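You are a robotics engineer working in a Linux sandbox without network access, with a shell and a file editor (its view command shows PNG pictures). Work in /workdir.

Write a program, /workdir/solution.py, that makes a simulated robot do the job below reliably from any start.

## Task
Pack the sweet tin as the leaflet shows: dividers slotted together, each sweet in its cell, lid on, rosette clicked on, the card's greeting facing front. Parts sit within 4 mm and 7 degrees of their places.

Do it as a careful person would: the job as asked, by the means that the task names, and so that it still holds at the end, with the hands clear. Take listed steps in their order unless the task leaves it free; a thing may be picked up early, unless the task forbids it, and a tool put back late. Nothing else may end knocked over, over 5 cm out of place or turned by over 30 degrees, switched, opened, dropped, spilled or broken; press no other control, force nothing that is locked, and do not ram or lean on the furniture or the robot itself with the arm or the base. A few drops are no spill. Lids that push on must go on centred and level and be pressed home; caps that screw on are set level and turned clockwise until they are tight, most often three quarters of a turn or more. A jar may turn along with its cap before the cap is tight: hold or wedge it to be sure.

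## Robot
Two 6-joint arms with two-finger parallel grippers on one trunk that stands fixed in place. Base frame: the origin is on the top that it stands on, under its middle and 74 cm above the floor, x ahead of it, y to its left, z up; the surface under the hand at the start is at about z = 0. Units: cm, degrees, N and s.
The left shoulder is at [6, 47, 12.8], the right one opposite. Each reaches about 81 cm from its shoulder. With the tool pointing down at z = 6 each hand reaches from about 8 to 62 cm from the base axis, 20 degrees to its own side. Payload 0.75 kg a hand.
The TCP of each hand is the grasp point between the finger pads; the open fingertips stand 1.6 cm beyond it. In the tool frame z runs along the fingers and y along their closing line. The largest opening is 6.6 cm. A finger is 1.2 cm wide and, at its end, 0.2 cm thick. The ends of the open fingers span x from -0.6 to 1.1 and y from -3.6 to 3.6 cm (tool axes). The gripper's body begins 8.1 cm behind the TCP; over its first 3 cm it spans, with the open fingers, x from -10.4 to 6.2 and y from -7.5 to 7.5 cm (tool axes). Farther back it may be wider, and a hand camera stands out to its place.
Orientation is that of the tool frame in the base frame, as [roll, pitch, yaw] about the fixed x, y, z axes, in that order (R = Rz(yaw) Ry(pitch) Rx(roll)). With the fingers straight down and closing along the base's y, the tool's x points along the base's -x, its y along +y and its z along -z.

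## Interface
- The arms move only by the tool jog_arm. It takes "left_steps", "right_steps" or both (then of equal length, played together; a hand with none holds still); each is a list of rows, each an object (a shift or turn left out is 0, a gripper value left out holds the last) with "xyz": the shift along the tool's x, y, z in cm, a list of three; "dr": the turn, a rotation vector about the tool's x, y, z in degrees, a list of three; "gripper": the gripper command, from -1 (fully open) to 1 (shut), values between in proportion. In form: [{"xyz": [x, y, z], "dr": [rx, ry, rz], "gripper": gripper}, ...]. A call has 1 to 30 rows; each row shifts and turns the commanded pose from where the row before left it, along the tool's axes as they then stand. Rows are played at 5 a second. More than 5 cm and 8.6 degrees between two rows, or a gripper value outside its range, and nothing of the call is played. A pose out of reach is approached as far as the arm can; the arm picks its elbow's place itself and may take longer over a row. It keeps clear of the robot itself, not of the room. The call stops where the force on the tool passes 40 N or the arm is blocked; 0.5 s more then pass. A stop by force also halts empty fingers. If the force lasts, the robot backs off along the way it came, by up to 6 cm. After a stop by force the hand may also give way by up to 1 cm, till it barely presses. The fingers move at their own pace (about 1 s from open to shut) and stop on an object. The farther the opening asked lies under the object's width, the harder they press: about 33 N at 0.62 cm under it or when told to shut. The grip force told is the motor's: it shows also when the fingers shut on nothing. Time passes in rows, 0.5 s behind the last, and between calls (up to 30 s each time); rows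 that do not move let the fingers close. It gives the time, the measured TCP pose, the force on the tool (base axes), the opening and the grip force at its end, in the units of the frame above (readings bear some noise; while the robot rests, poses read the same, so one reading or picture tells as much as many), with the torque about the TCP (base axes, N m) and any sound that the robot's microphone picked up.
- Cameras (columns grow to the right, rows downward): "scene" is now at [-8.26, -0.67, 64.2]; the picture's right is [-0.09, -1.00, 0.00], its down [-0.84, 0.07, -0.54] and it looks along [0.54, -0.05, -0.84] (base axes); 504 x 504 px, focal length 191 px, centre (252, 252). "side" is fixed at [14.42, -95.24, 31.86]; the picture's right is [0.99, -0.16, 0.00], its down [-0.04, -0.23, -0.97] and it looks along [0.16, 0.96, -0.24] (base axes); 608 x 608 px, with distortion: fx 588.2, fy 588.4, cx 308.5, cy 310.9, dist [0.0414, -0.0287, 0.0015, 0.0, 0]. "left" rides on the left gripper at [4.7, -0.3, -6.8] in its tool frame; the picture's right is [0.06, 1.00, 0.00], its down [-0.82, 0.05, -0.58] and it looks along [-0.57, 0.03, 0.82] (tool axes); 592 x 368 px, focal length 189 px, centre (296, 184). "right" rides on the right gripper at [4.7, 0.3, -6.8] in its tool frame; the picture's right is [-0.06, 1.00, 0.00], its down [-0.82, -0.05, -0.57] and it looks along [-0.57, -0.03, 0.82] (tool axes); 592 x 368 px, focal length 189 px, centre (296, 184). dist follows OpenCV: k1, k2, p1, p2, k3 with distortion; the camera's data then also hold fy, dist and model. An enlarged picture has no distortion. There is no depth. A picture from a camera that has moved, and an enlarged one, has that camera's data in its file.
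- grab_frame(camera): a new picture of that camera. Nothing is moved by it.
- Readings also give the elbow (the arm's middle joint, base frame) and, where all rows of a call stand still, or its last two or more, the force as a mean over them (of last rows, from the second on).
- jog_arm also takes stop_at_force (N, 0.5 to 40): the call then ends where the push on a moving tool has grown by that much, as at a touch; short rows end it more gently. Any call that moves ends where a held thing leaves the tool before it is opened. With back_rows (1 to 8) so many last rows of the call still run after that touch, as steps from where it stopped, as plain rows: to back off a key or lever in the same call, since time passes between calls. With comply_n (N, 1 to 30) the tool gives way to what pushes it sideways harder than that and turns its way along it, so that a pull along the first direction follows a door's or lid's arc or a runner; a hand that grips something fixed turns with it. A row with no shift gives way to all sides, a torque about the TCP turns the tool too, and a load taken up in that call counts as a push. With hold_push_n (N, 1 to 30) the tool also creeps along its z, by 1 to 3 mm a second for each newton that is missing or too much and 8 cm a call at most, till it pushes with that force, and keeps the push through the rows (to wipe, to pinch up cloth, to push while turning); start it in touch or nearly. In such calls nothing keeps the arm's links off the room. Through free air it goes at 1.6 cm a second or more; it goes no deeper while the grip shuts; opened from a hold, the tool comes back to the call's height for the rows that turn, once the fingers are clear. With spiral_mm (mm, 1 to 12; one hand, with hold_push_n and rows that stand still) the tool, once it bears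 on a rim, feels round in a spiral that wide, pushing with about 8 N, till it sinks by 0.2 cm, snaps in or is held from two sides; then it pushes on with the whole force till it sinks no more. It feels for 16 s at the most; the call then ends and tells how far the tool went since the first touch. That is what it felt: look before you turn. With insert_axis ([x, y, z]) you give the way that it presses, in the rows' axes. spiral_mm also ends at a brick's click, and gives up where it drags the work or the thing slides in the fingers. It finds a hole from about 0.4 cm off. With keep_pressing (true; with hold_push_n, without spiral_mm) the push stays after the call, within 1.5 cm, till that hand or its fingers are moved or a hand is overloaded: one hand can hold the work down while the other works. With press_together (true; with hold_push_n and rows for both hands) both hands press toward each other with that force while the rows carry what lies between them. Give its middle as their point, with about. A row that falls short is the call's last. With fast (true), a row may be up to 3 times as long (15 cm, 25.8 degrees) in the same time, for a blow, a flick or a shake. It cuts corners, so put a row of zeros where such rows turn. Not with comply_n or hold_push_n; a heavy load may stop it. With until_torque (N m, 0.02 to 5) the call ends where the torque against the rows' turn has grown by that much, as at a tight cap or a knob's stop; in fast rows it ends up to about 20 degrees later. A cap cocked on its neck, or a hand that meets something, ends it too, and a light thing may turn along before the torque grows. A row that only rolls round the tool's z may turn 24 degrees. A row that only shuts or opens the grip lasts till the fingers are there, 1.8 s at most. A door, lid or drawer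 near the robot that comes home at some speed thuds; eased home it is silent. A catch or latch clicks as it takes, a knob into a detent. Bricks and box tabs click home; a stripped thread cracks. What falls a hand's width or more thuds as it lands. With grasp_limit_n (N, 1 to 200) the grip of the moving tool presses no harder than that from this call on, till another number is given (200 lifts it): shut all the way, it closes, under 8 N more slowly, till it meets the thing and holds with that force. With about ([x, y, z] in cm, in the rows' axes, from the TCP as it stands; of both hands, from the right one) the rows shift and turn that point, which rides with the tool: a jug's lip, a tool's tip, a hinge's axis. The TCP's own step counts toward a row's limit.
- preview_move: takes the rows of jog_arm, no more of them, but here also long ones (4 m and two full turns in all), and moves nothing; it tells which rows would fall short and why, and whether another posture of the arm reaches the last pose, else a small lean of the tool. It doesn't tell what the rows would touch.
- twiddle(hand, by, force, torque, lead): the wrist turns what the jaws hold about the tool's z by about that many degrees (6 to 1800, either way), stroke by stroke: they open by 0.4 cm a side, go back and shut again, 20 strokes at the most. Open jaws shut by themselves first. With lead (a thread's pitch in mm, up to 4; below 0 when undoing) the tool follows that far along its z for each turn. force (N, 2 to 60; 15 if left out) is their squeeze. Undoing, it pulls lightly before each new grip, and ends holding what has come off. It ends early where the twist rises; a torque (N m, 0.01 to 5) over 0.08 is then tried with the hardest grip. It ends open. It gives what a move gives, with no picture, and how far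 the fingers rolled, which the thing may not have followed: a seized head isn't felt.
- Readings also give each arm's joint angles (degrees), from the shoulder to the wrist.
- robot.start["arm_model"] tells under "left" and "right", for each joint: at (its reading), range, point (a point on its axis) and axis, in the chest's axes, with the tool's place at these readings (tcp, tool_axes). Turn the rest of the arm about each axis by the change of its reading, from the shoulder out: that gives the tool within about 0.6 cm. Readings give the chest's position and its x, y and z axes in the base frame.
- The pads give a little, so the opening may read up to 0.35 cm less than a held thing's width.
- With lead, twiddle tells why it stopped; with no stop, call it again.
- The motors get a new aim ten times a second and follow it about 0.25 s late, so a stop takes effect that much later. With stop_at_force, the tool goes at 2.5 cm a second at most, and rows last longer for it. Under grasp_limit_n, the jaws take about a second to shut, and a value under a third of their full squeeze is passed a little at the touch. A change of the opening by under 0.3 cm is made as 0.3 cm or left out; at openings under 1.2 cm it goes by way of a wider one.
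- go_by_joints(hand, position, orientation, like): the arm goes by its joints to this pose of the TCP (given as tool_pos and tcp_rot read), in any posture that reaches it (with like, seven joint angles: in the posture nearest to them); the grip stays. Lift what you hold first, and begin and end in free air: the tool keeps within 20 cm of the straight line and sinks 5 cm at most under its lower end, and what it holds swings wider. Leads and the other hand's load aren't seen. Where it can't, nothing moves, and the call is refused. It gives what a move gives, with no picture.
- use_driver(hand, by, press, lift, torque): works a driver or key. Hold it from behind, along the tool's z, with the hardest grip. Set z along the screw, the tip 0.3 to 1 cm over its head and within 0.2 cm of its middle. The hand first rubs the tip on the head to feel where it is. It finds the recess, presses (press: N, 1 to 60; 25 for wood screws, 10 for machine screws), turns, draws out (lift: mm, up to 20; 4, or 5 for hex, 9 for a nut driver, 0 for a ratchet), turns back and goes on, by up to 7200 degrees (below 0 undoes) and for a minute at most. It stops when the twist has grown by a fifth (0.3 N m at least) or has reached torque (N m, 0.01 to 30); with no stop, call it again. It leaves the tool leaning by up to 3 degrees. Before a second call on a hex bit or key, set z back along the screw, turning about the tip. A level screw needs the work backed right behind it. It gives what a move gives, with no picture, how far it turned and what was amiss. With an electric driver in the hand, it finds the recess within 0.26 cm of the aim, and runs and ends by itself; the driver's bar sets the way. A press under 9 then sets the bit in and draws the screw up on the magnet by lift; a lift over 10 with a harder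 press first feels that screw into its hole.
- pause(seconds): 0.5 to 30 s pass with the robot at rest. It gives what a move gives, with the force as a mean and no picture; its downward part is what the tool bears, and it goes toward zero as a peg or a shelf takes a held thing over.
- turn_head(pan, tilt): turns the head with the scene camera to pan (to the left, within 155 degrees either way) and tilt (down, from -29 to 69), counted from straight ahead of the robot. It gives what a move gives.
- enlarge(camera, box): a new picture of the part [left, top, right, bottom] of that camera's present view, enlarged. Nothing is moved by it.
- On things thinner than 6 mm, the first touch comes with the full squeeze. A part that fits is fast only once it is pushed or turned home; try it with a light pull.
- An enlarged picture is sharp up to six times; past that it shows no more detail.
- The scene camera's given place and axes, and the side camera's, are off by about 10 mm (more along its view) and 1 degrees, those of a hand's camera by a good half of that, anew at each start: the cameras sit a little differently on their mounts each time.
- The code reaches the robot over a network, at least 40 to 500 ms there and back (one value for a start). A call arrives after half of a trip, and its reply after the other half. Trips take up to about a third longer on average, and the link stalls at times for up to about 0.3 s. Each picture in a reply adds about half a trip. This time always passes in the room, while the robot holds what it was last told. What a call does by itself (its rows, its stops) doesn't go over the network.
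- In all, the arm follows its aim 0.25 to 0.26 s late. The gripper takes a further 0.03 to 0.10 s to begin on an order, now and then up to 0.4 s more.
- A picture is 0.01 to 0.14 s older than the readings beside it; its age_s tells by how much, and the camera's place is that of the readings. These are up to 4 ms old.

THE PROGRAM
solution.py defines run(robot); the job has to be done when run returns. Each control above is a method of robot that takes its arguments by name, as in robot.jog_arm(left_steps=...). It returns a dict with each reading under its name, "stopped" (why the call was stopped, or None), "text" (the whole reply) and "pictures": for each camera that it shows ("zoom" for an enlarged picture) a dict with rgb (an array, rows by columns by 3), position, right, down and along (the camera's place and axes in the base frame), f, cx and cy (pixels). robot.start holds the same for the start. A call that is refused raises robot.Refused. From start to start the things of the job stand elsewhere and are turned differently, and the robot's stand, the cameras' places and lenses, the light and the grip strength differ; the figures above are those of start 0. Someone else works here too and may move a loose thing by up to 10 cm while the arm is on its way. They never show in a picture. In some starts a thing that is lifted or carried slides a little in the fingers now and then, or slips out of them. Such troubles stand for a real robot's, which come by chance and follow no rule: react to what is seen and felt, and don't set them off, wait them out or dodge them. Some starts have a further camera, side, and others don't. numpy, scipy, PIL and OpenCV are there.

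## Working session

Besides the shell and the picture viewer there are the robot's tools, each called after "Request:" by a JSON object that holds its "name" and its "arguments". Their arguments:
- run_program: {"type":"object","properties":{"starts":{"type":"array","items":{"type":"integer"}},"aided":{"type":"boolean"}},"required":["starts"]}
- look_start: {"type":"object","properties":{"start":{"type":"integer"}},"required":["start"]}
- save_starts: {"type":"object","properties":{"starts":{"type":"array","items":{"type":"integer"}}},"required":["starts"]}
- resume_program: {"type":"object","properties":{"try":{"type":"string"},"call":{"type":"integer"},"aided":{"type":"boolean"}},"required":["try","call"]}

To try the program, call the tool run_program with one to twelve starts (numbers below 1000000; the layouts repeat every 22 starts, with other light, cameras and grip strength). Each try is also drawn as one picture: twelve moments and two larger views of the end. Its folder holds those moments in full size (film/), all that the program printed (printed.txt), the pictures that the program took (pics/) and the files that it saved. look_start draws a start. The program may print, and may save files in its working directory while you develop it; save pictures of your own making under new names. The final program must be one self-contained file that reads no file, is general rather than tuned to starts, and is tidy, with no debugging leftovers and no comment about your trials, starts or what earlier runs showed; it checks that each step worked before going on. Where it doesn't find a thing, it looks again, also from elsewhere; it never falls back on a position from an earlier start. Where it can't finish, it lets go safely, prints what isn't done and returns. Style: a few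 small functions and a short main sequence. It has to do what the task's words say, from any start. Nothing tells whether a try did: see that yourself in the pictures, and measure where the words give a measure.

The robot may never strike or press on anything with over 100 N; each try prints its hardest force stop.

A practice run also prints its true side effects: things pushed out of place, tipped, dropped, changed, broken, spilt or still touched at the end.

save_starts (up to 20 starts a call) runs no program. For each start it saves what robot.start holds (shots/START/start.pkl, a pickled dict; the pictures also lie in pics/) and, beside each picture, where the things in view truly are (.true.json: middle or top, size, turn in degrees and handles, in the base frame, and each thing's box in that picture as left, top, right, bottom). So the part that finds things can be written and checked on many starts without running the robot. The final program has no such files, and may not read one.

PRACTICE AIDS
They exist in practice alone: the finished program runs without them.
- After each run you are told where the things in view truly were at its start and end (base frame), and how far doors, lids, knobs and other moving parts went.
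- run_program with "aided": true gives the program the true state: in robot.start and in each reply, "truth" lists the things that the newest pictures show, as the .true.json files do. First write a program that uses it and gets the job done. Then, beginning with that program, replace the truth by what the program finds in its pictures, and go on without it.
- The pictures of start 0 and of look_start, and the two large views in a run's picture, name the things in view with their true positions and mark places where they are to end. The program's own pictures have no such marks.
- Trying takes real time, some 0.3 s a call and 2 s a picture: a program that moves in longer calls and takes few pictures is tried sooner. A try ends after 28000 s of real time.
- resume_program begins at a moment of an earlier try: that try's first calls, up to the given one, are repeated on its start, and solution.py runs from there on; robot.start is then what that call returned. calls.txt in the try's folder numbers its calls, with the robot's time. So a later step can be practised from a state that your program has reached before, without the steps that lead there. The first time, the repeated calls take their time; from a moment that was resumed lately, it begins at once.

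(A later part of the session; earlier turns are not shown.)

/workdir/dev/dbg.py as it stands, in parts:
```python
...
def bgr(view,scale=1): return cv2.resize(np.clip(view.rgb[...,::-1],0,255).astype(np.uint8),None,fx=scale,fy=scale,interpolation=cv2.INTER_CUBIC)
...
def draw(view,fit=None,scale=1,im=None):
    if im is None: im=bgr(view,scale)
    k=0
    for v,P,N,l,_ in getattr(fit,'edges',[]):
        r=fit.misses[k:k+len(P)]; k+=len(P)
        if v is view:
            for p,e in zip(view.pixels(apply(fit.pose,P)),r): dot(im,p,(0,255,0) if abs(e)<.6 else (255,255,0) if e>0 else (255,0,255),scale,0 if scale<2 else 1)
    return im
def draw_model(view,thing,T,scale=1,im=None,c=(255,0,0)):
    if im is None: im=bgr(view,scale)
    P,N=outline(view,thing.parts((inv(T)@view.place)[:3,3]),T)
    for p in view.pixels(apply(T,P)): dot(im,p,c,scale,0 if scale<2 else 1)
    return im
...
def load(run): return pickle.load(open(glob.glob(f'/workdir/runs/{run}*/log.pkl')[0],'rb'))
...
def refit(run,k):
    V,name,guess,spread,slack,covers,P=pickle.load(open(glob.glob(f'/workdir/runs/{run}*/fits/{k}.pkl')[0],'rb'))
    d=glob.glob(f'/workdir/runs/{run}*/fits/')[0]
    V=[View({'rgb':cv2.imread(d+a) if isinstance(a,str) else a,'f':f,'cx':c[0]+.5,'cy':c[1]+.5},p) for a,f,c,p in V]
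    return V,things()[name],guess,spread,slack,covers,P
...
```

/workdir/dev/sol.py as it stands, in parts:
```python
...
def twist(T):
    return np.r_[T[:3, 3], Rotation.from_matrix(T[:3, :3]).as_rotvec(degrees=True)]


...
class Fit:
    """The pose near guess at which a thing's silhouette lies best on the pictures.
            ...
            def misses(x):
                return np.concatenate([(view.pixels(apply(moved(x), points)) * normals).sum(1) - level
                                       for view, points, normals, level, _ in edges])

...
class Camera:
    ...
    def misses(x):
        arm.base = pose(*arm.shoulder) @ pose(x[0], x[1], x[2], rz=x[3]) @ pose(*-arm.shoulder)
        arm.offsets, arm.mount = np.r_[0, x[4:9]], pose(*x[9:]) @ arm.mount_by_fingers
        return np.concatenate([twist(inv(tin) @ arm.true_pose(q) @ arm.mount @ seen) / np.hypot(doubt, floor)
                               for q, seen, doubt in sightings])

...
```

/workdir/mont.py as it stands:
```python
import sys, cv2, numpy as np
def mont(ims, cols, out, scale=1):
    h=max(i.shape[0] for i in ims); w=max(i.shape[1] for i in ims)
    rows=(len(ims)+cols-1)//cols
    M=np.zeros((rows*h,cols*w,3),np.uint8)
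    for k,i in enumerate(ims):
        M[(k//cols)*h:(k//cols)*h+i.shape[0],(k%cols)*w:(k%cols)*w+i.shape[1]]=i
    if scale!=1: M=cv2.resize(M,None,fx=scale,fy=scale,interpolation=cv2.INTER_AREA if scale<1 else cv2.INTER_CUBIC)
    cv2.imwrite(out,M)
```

View /workdir/v/a.png

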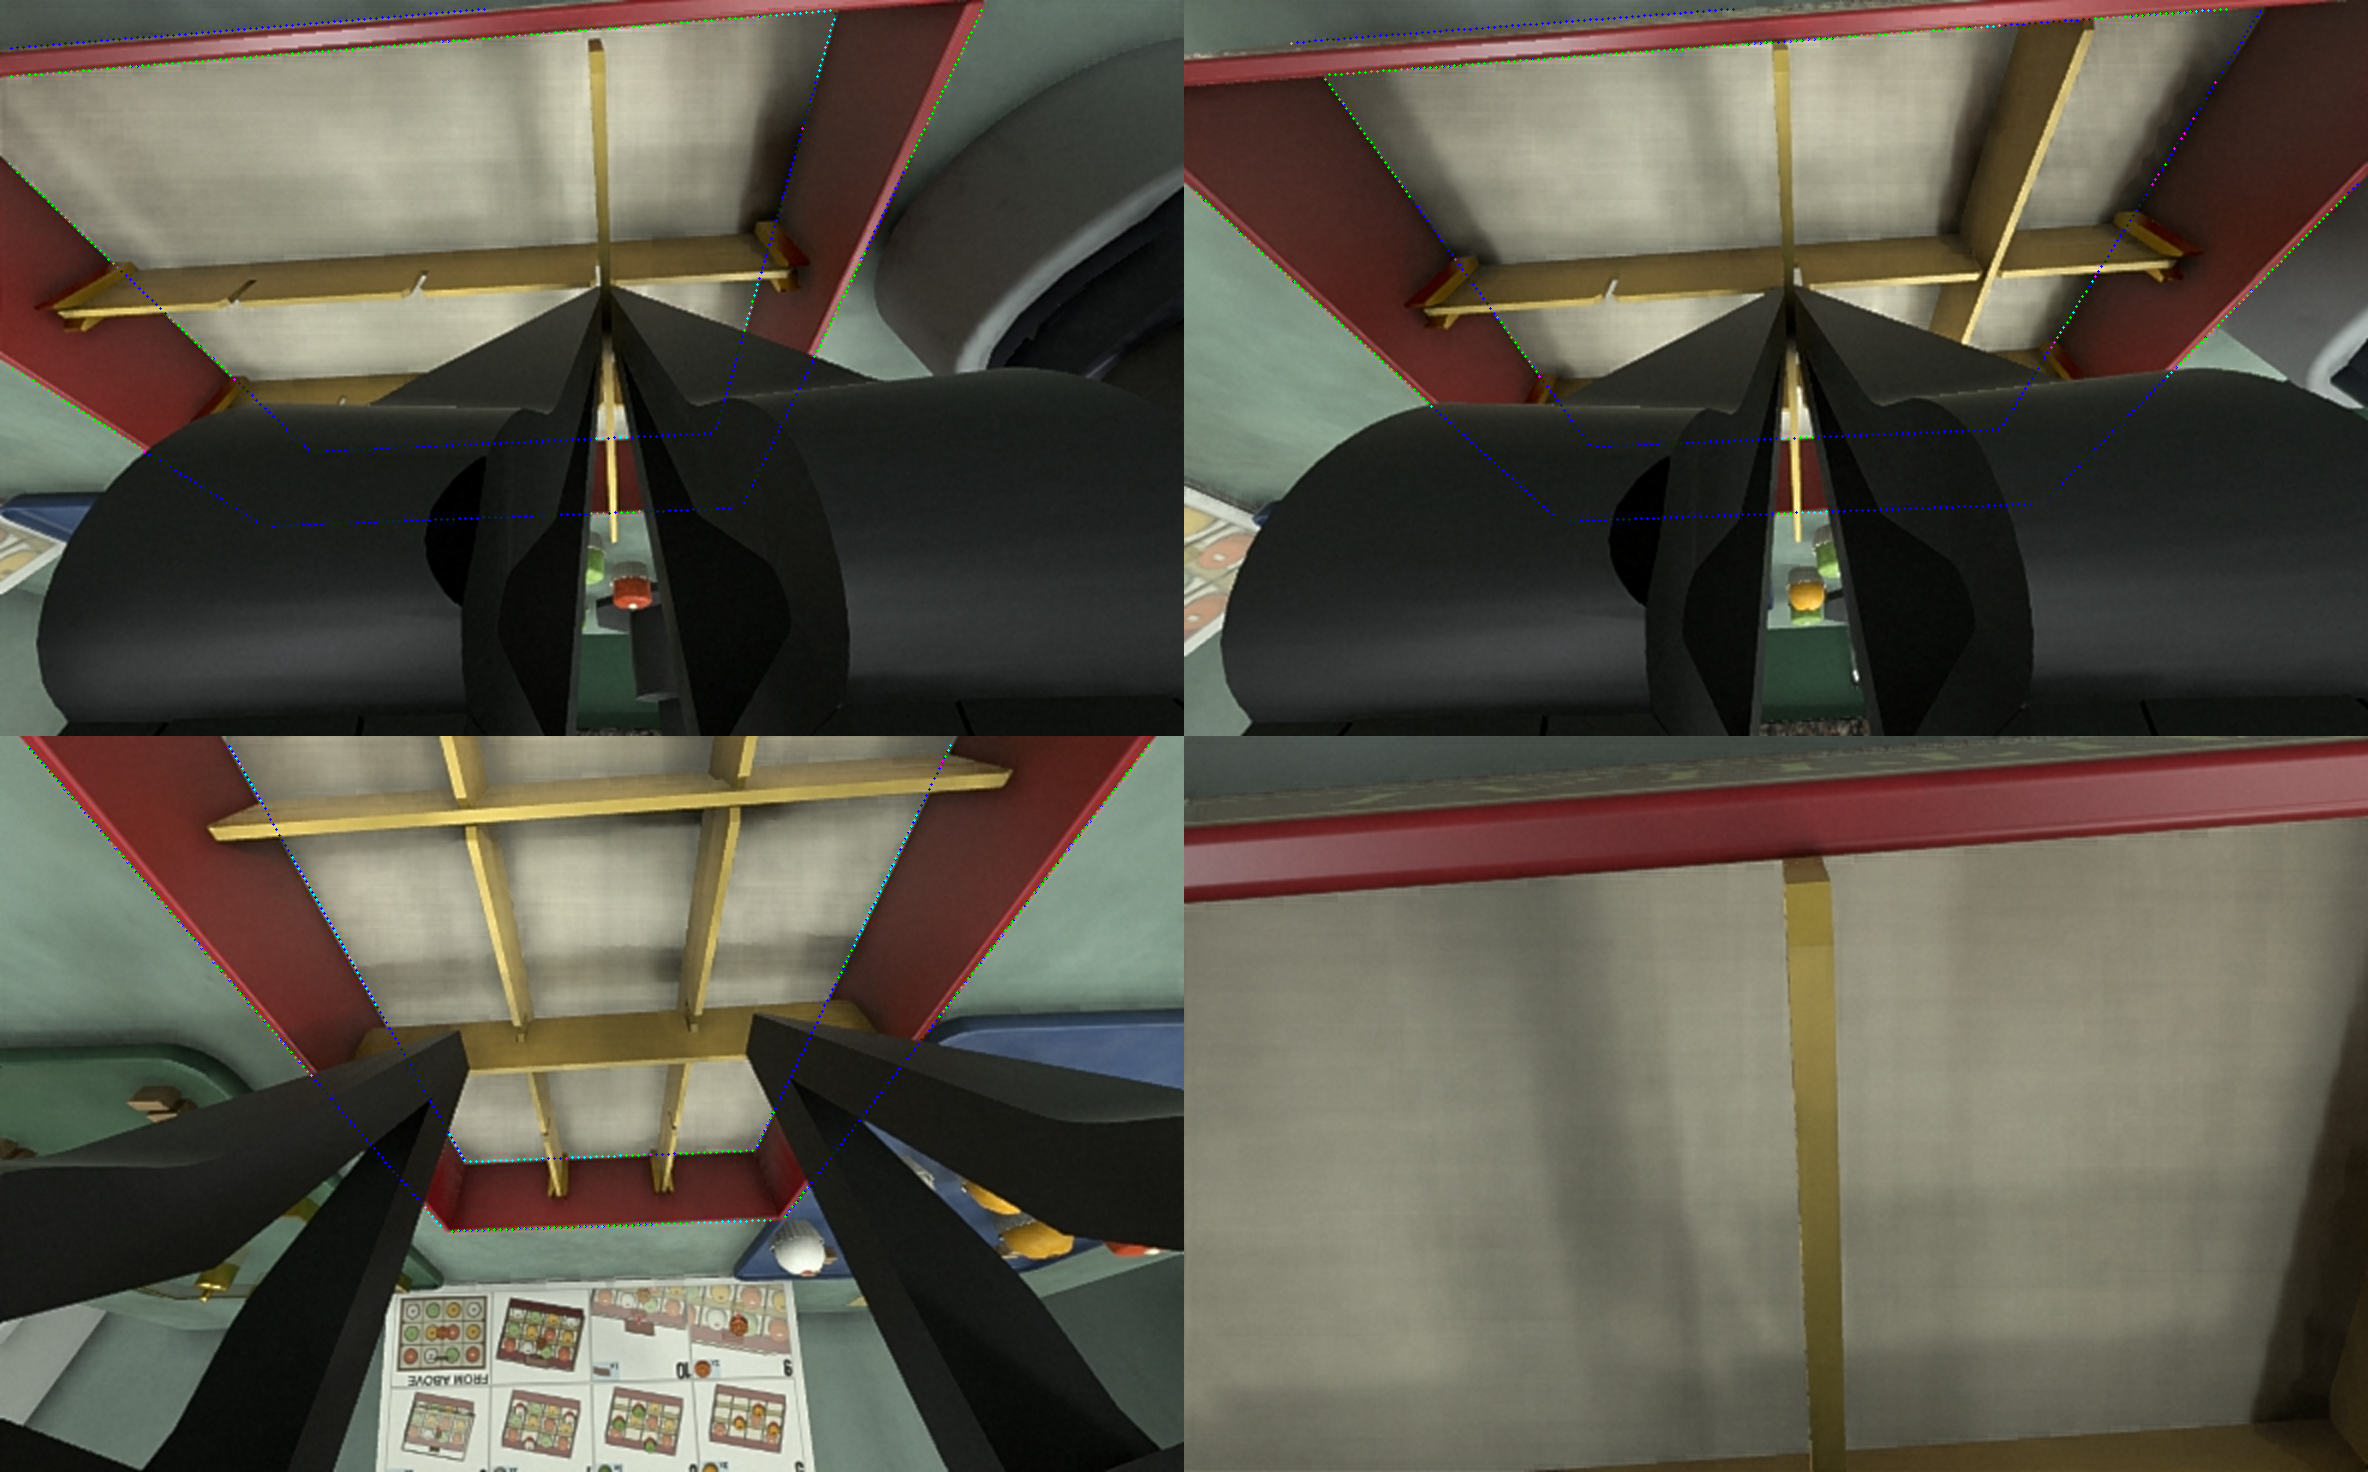

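```bash
cd /workdir && grep -v '^$' runs/034_start13/printed.txt | grep -v scene | cut -c1-200 | head -50; python - <<'E'
import sys; sys.path.insert(0,'dev')
from dbg import *
for r in ['034_start0','034_start3','034_start13','034_start18']:
    log=load(r); print(r,len(log))
    for i,l in enumerate(log[1:],1):
        t=[x for x in l[2]['text'].split('\n') if ('heard' in x or 'stopped' in x or 'out of reach' in x)] if l[0]!='preview_move' else []
        if t: print('  ',i,l[0],l[2].get('time'),t[0][:230], l[2].get('left_tool_pos'),l[2].get('right_tool_pos'))
E
```

```text
  #1 tin q1.00 n448 d [ 0.41 -1.56 -0.97  0.53 -0.46  0.72]
tin [41.58  6.03  0.    0.    0.   87.72] berth [20.  4.  0.  0.  0. 90.]
  #2 tin q0.93 n191 d [-2.13 -1.41  0.93 -3.28  1.79 -1.03]
  #3 tin q0.87 n267 d [ 0.07 -0.19  0.03 -0.32  0.19 -0.26]
  #4 tin q0.96 n209 d [ 0.01  0.04 -0.06  0.02 -0.09 -0.16]
calibrated left 3 0.49 [ 0.   -0.14  0.07  1.49  3.61  0.96] [ 0.29  0.69  0.04  0.    0.   -0.03]
  #5 tin q0.97 n215 d [-0.   -0.06  0.02 -0.   -0.   -0.26]
  #6 tin q0.91 n185 d [ 0.07 -0.01  0.02 -0.   -0.    0.07]
  #7 tin q0.93 n163 d [ 0.05 -0.01 -0.03 -0.   -0.    0.06]
took tin 0.29 [-0.04  0.05  0.03  0.03  0.1   0.05]
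  #8 tin q1.00 n468 d [ 0.   -0.88 -0.01 -0.08 -0.12 -1.81]
  #9 tin q0.97 n380 d [ 0.05 -0.06 -0.06 -0.5  -0.23 -0.15]
  #10 tin q0.97 n232 d [-0.1  -0.01  0.03  0.27  0.29  0.13]
  #11 tin q0.97 n414 d [-0.05  0.08 -0.1   0.55  0.3  -0.01]
  #12 tin q0.94 n432 d [-0.12 -0.11  0.09 -0.02 -0.01  0.01]
  #13 tin q0.96 n237 d [ 0.07  0.1  -0.21  1.13  0.3   0.12]
  #14 tin q0.97 n158 d [ 0.06 -0.05  0.   -0.59 -0.04  0.45]
calibrated left 6 1.06 [ 0.   -0.34  0.19  1.46  3.68  1.05] [ 0.27  0.6   0.03  0.    0.   -0.04]
  #15 tin q0.73 n322 d [ 0.45 -1.14 -0.07 -1.79 -2.36  2.55]
  #16 tin q0.91 n197 d [ 0.03  0.17 -0.09  0.78  0.64  0.41]
  #17 tin q0.97 n343 d [-0.08  0.13  0.19  0.63 -0.09  0.06]
  #18 tin q0.95 n402 d [ 0.06 -0.04  0.26  0.52  0.37  0.52]
  #19 tin q0.98 n186 d [-0.18  0.03 -0.12  0.97  0.04 -0.54]
  #20 tin q1.00 n155 d [ 0.12  0.02 -0.17 -0.05 -0.02  0.31]
calibrated right 6 1.48 [ 0.    0.39 -0.5   0.57  1.97  1.59] [-0.76  0.68  0.18  0.    0.   -1.06]
  #21 tin q1.00 n468 d [ 0.   -0.88  0.    0.   -0.01 -1.81]
ready [ 19.88   4.25   0.     0.     0.   -88.81]
STATE s0 call 92 time 130.6
plan long divider left 0.3 [ 46.54  35.73   0.46  -0.     0.   -90.33] [ 22.63   4.31   0.6    0.     0.   -88.81] [ 0. -0.  0.]
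  #32 long divider q0.97 n297 d [ 0.11  0.13  0.25 -0.    0.   -0.03]
  #33 long divider q0.90 n287 d [-0.01  0.   -0.01 -0.    0.   -0.01]
  #34 long divider q0.92 n285 d [-0.01  0.03 -0.02 -0.    0.    0.02]
took long divider 0.09 [-0.04  0.02  0.02 -0.17 -0.17  0.44]
  #35 tin q0.03 n370 d [ 0.09 -0.01  0.03  0.04 -0.12 -0.98]
TROUBLE the tin is not where it was
  #36 tin q0.90 n466 d [ 0.03  0.52  0.11 -0.07  0.09 -1.12]
tin [ 14.72   3.02   0.     0.     0.   -85.12] berth [ 20.    3.2   0.    0.    0.  -90. ]
  #37 tin q0.90 n228 d [ 0.2   0.06  0.33  0.   -0.    0.01]
TROUBLE the right arm fell short: out of reach
  #38 tin q0.90 n466 d [ 0.03  0.52  0.   -0.01 -0.   -1.11]
tin [ 14.72   3.02   0.     0.     0.   -85.11] berth [ 20.    3.2   0.    0.    0.  -90. ]
  #39 tin q0.91 n224 d [ 0.22  0.04  0.37  0.   -0.    0.06]
TROUBLE the right arm fell short: out of reach
  #40 tin q0.91 n466 d [ 0.03  0.52 -0.    0.   -0.01 -1.12]
tin [ 14.72   3.02   0.     0.     0.   -85.12] berth [ 20.    3.2   0.    0.    0.  -90. ]
  #41 tin q0.91 n224 d [ 0.19  0.05  0.35  0.   -0.    0.07]
TROUBLE the right arm fell short: out of reach
  #42 tin q0.91 n467 d [ 0.03  0.52 -0.    0.    0.01 -1.12]
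tin [ 14.72   3.02   0.     0.     0.   -85.12] berth [ 20.    3.2   0.    0.    0.  -90. ]
  #43 tin q0.90 n227 d [ 0.2   0.07  0.35  0.   -0.    0.07]
034_start0 1056
   935 jog_arm 1182.2 stopped in row 12 (left hand): the held thing left the tool; the commanded pose is now the measured one [17.48, 8.13, 9.42] [28.12, -36.63, 21.62]
034_start3 520
   42 jog_arm 46.1 left hand out of reach, approached as far as the arm can: row 7 (row 7: the arm would meet the robot's body; short by 0.8 cm and 0.0 degrees) [9.25, 2.12, 4.63] [27.98, -35.94, 22.16]
034_start13 207
   136 jog_arm 173.8 right hand out of reach, approached as far as the arm can: row 2 (row 2: the arm would meet the robot's body; short by 0.8 cm and 0.0 degrees) [29.24, 35.21, 22.26] [7.32, 2.15, 8.19]
   153 jog_arm 191.2 right hand out of reach, approached as far as the arm can: row 2 (row 2: the arm would meet the robot's body; short by 1.2 cm and 0.0 degrees) [29.24, 35.21, 22.25] [7.39, 2.16, 8.59]
   170 jog_arm 208.3 right hand out of reach, approached as far as the arm can: row 2 (row 2: the arm would meet the robot's body; short by 1.2 cm and 0.0 degrees) [29.26, 35.23, 22.27] [7.16, 2.05, 8.62]
   187 jog_arm 225.4 right hand out of reach, approached as far as the arm can: row 2 (row 2: the arm would meet the robot's body; short by 0.4 cm and 0.0 degrees) [29.26, 35.24, 22.27] [7.38, 1.94, 7.81]
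   204 jog_arm 242.8 right hand out of reach, approached as far as the arm can: row 2 (row 2: the arm would meet the robot's body; short by 0.9 cm and 0.0 degrees) [29.26, 35.24, 22.26] [7.34, 2.01, 8.12]
034_start18 712
   711 jog_arm 962.5 stopped in row 3 (left hand): the held thing left the tool; the commanded pose is now the measured one [20.1, 23.32, 8.07] [29.06, -34.64, 22.03]
```

```bash
cd /workdir && cat > t21.py <<'E'
import sys; sys.path.insert(0,'dev')
from dbg import *
ims=[]
for k in (309,312):
    a=refit('034_start0',k); f=Fit(*a); v=a[0][0]
    ims.append(draw(v,f,1.5,draw_model(v,a[1],f.pose,1.5))); print(f.doubt,f.misses.std())
ims.append(bgr(refit('034_start0',311)[0][0],1.1))
mont(ims,3,'v/a.png')
log=load('034_start0')
for i in range(912,937): print(i,log[i][0],log[i][2].get('time'),log[i][2].get('left_tool_pos'),log[i][2].get('left_grip_width'),log[i][2].get('left_finger_force'),len(log[i][1].get('left_steps',[])))
E
python t21.py
```

```text
[0.05 0.03 0.13 0.72 0.84 0.15] 0.14253136547204284
[0.04 0.04 0.09 0.73 0.8  0.12] 0.32140426540059547
912 grab_frame None None None None 0
913 enlarge None None None None 0
914 jog_arm 1157.1 [16.14, 6.79, 8.2] 3.43 3.9 6
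915 jog_arm 1158.8 [16.07, 6.88, 8.24] 3.43 3.8 5
916 grab_frame None None None None 0
917 enlarge None None None None 0
918 jog_arm 1162.4 [16.08, 7.06, 4.8] 3.43 4.2 12
919 jog_arm 1164.0 [16.04, 7.03, 4.75] 3.43 4.2 5
920 jog_arm 1165.6 [16.17, 7.03, 4.86] 3.43 3.8 5
921 grab_frame None None None None 0
922 enlarge None None None None 0
923 jog_arm 1169.5 [16.18, 7.13, 11.85] 3.43 4.4 14
924 jog_arm 1173.2 [28.33, 36.38, 22.06] 3.43 4.0 15
925 grab_frame None None None None 0
926 enlarge None None None None 0
927 grab_frame None None None None 0
928 enlarge None None None None 0
929 enlarge None None None None 0
930 enlarge None None None None 0
931 enlarge None None None None 0
932 enlarge None None None None 0
933 enlarge None None None None 0
934 jog_arm 1178.2 [28.24, 36.45, 24.03] 3.43 4.1 8
935 jog_arm 1182.2 [17.48, 8.13, 9.42] 0.83 0.1 16
936 jog_arm 1183.6 [17.49, 8.13, 9.42] 1.63 0.0 2
```

View /workdir/v/a.png

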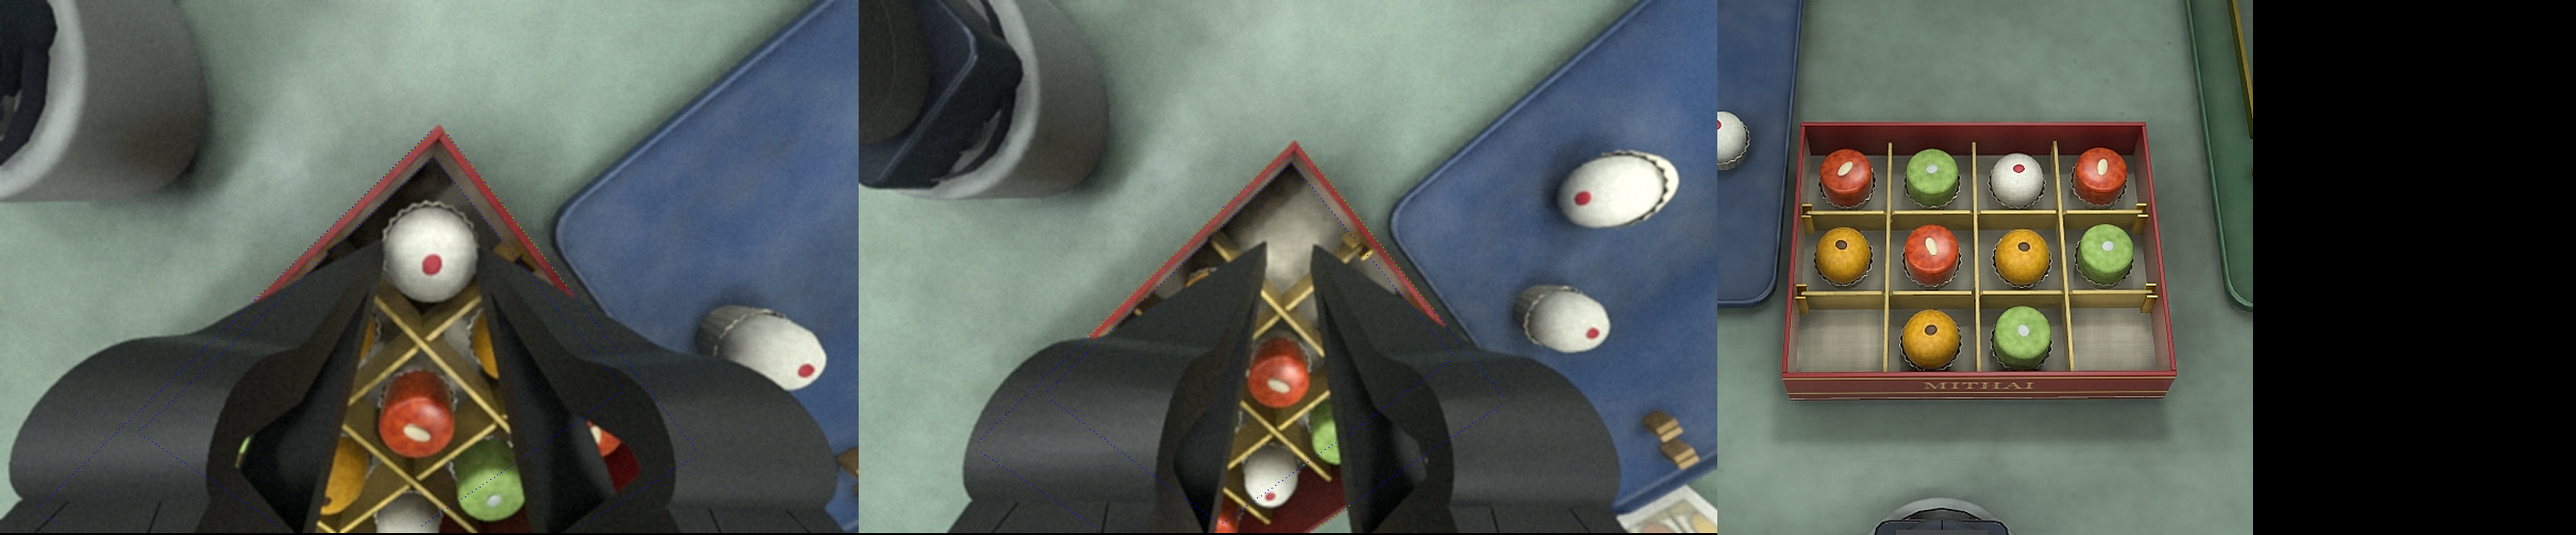

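```bash
cd /workdir && cat > t21.py <<'E'
import sys; sys.path.insert(0,'dev')
from dbg import *
for d in sorted(glob.glob('runs/*')):
    try: log=pickle.load(open(d+'/log.pkl','rb'))
    except Exception as e: continue
    n=0
    for i,l in enumerate(log[1:],1):
        if l[2].get('stopped') and 'left the tool' in l[2]['stopped']:
            s='left' if 'left_steps' in l[1] else 'right'
            p=[x for x in log[:i] if s+'_tool_pos' in x[2]][-1][2]
            print(d,i,s,'from',p[s+'_tool_pos'],p['time'],p[s+'_grip_width'],'to',l[2][s+'_tool_pos'],l[2]['time'],l[2][s+'_grip_width'],len(l[1][s+'_steps']),[x[:60] for x in l[2]['text'].split('\n') if not x.startswith(('left_','right_','time','chest','head'))])
V=refit('034_start0',314)[0] if 0 else None
import os
ks=[k for k in range(314,324) if os.path.exists(f'runs/034_start0/fits/{k}.pkl')]
for k in ks:
    a=refit('034_start0',k); f=Fit(*a); print(k,a[1].name,round(f.quality,2),twist(f.pose))
V=refit('034_start0',ks[0])[0]
mont([bgr(v,1.5) for v in V[1:3]],2,'v/a.png')
E
python t21.py
```

```text
runs/022_start1 99 left from [36.21, 28.59, 4.42] 717.5 3.22 to [36.31, 28.54, 6.27] 719.9 0.89 8 ["left joints allow a turn about the tool's z of: [180.0, -170", 'stopped in row 4 (left hand): the held thing left the tool; ']
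runs/025_start1 13 right from [39.36, -32.96, 3.56] 1254.9 2.07 to [39.35, -32.99, 5.48] 1256.9 0.55 8 ["right joints allow a turn about the tool's z of: [190.0, -15", 'stopped in row 7 (right hand): the held thing left the tool;']
runs/034_start0 935 left from [28.24, 36.45, 24.03] 1178.2 3.43 to [17.48, 8.13, 9.42] 1182.2 0.83 16 ["left joints allow a turn about the tool's z of: [200.0, -150", 'stopped in row 12 (left hand): the held thing left the tool;']
runs/034_start18 711 left from [19.87, 23.39, 4.43] 960.7 2.67 to [20.1, 23.32, 8.07] 962.5 1.12 7 ["left joints allow a turn about the tool's z of: [170.0, -180", 'stopped in row 3 (left hand): the held thing left the tool; ']
314 coconut laddoo 0.68 [23.55 21.15  0.5   0.   -0.    0.  ]
315 coconut laddoo 0.99 [28.7  15.72  0.17  0.    0.    0.  ]
316 coconut laddoo 0.24 [46.3  14.96  0.32  0.   -0.   -0.  ]
317 coconut laddoo 0.19 [46.47 -4.73  0.31 -0.    0.    0.  ]
318 coconut laddoo 0.15 [46.52 -7.04  0.31 -0.    0.    0.  ]
319 coconut laddoo 0.24 [ 46.59 -21.79   0.3    0.    -0.    -0.  ]
320 coconut laddoo 0.3 [ 2.79  1.45  0.43 -0.    0.    0.  ]
321 coconut laddoo 0.25 [46.39  0.28  0.31 -0.    0.    0.  ]
322 coconut laddoo 0.19 [46.47 -8.95  0.32  0.    0.   -0.  ]
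323 coconut laddoo 0.21 [ 18.66 -42.33   0.32  -0.    -0.     0.  ]
```

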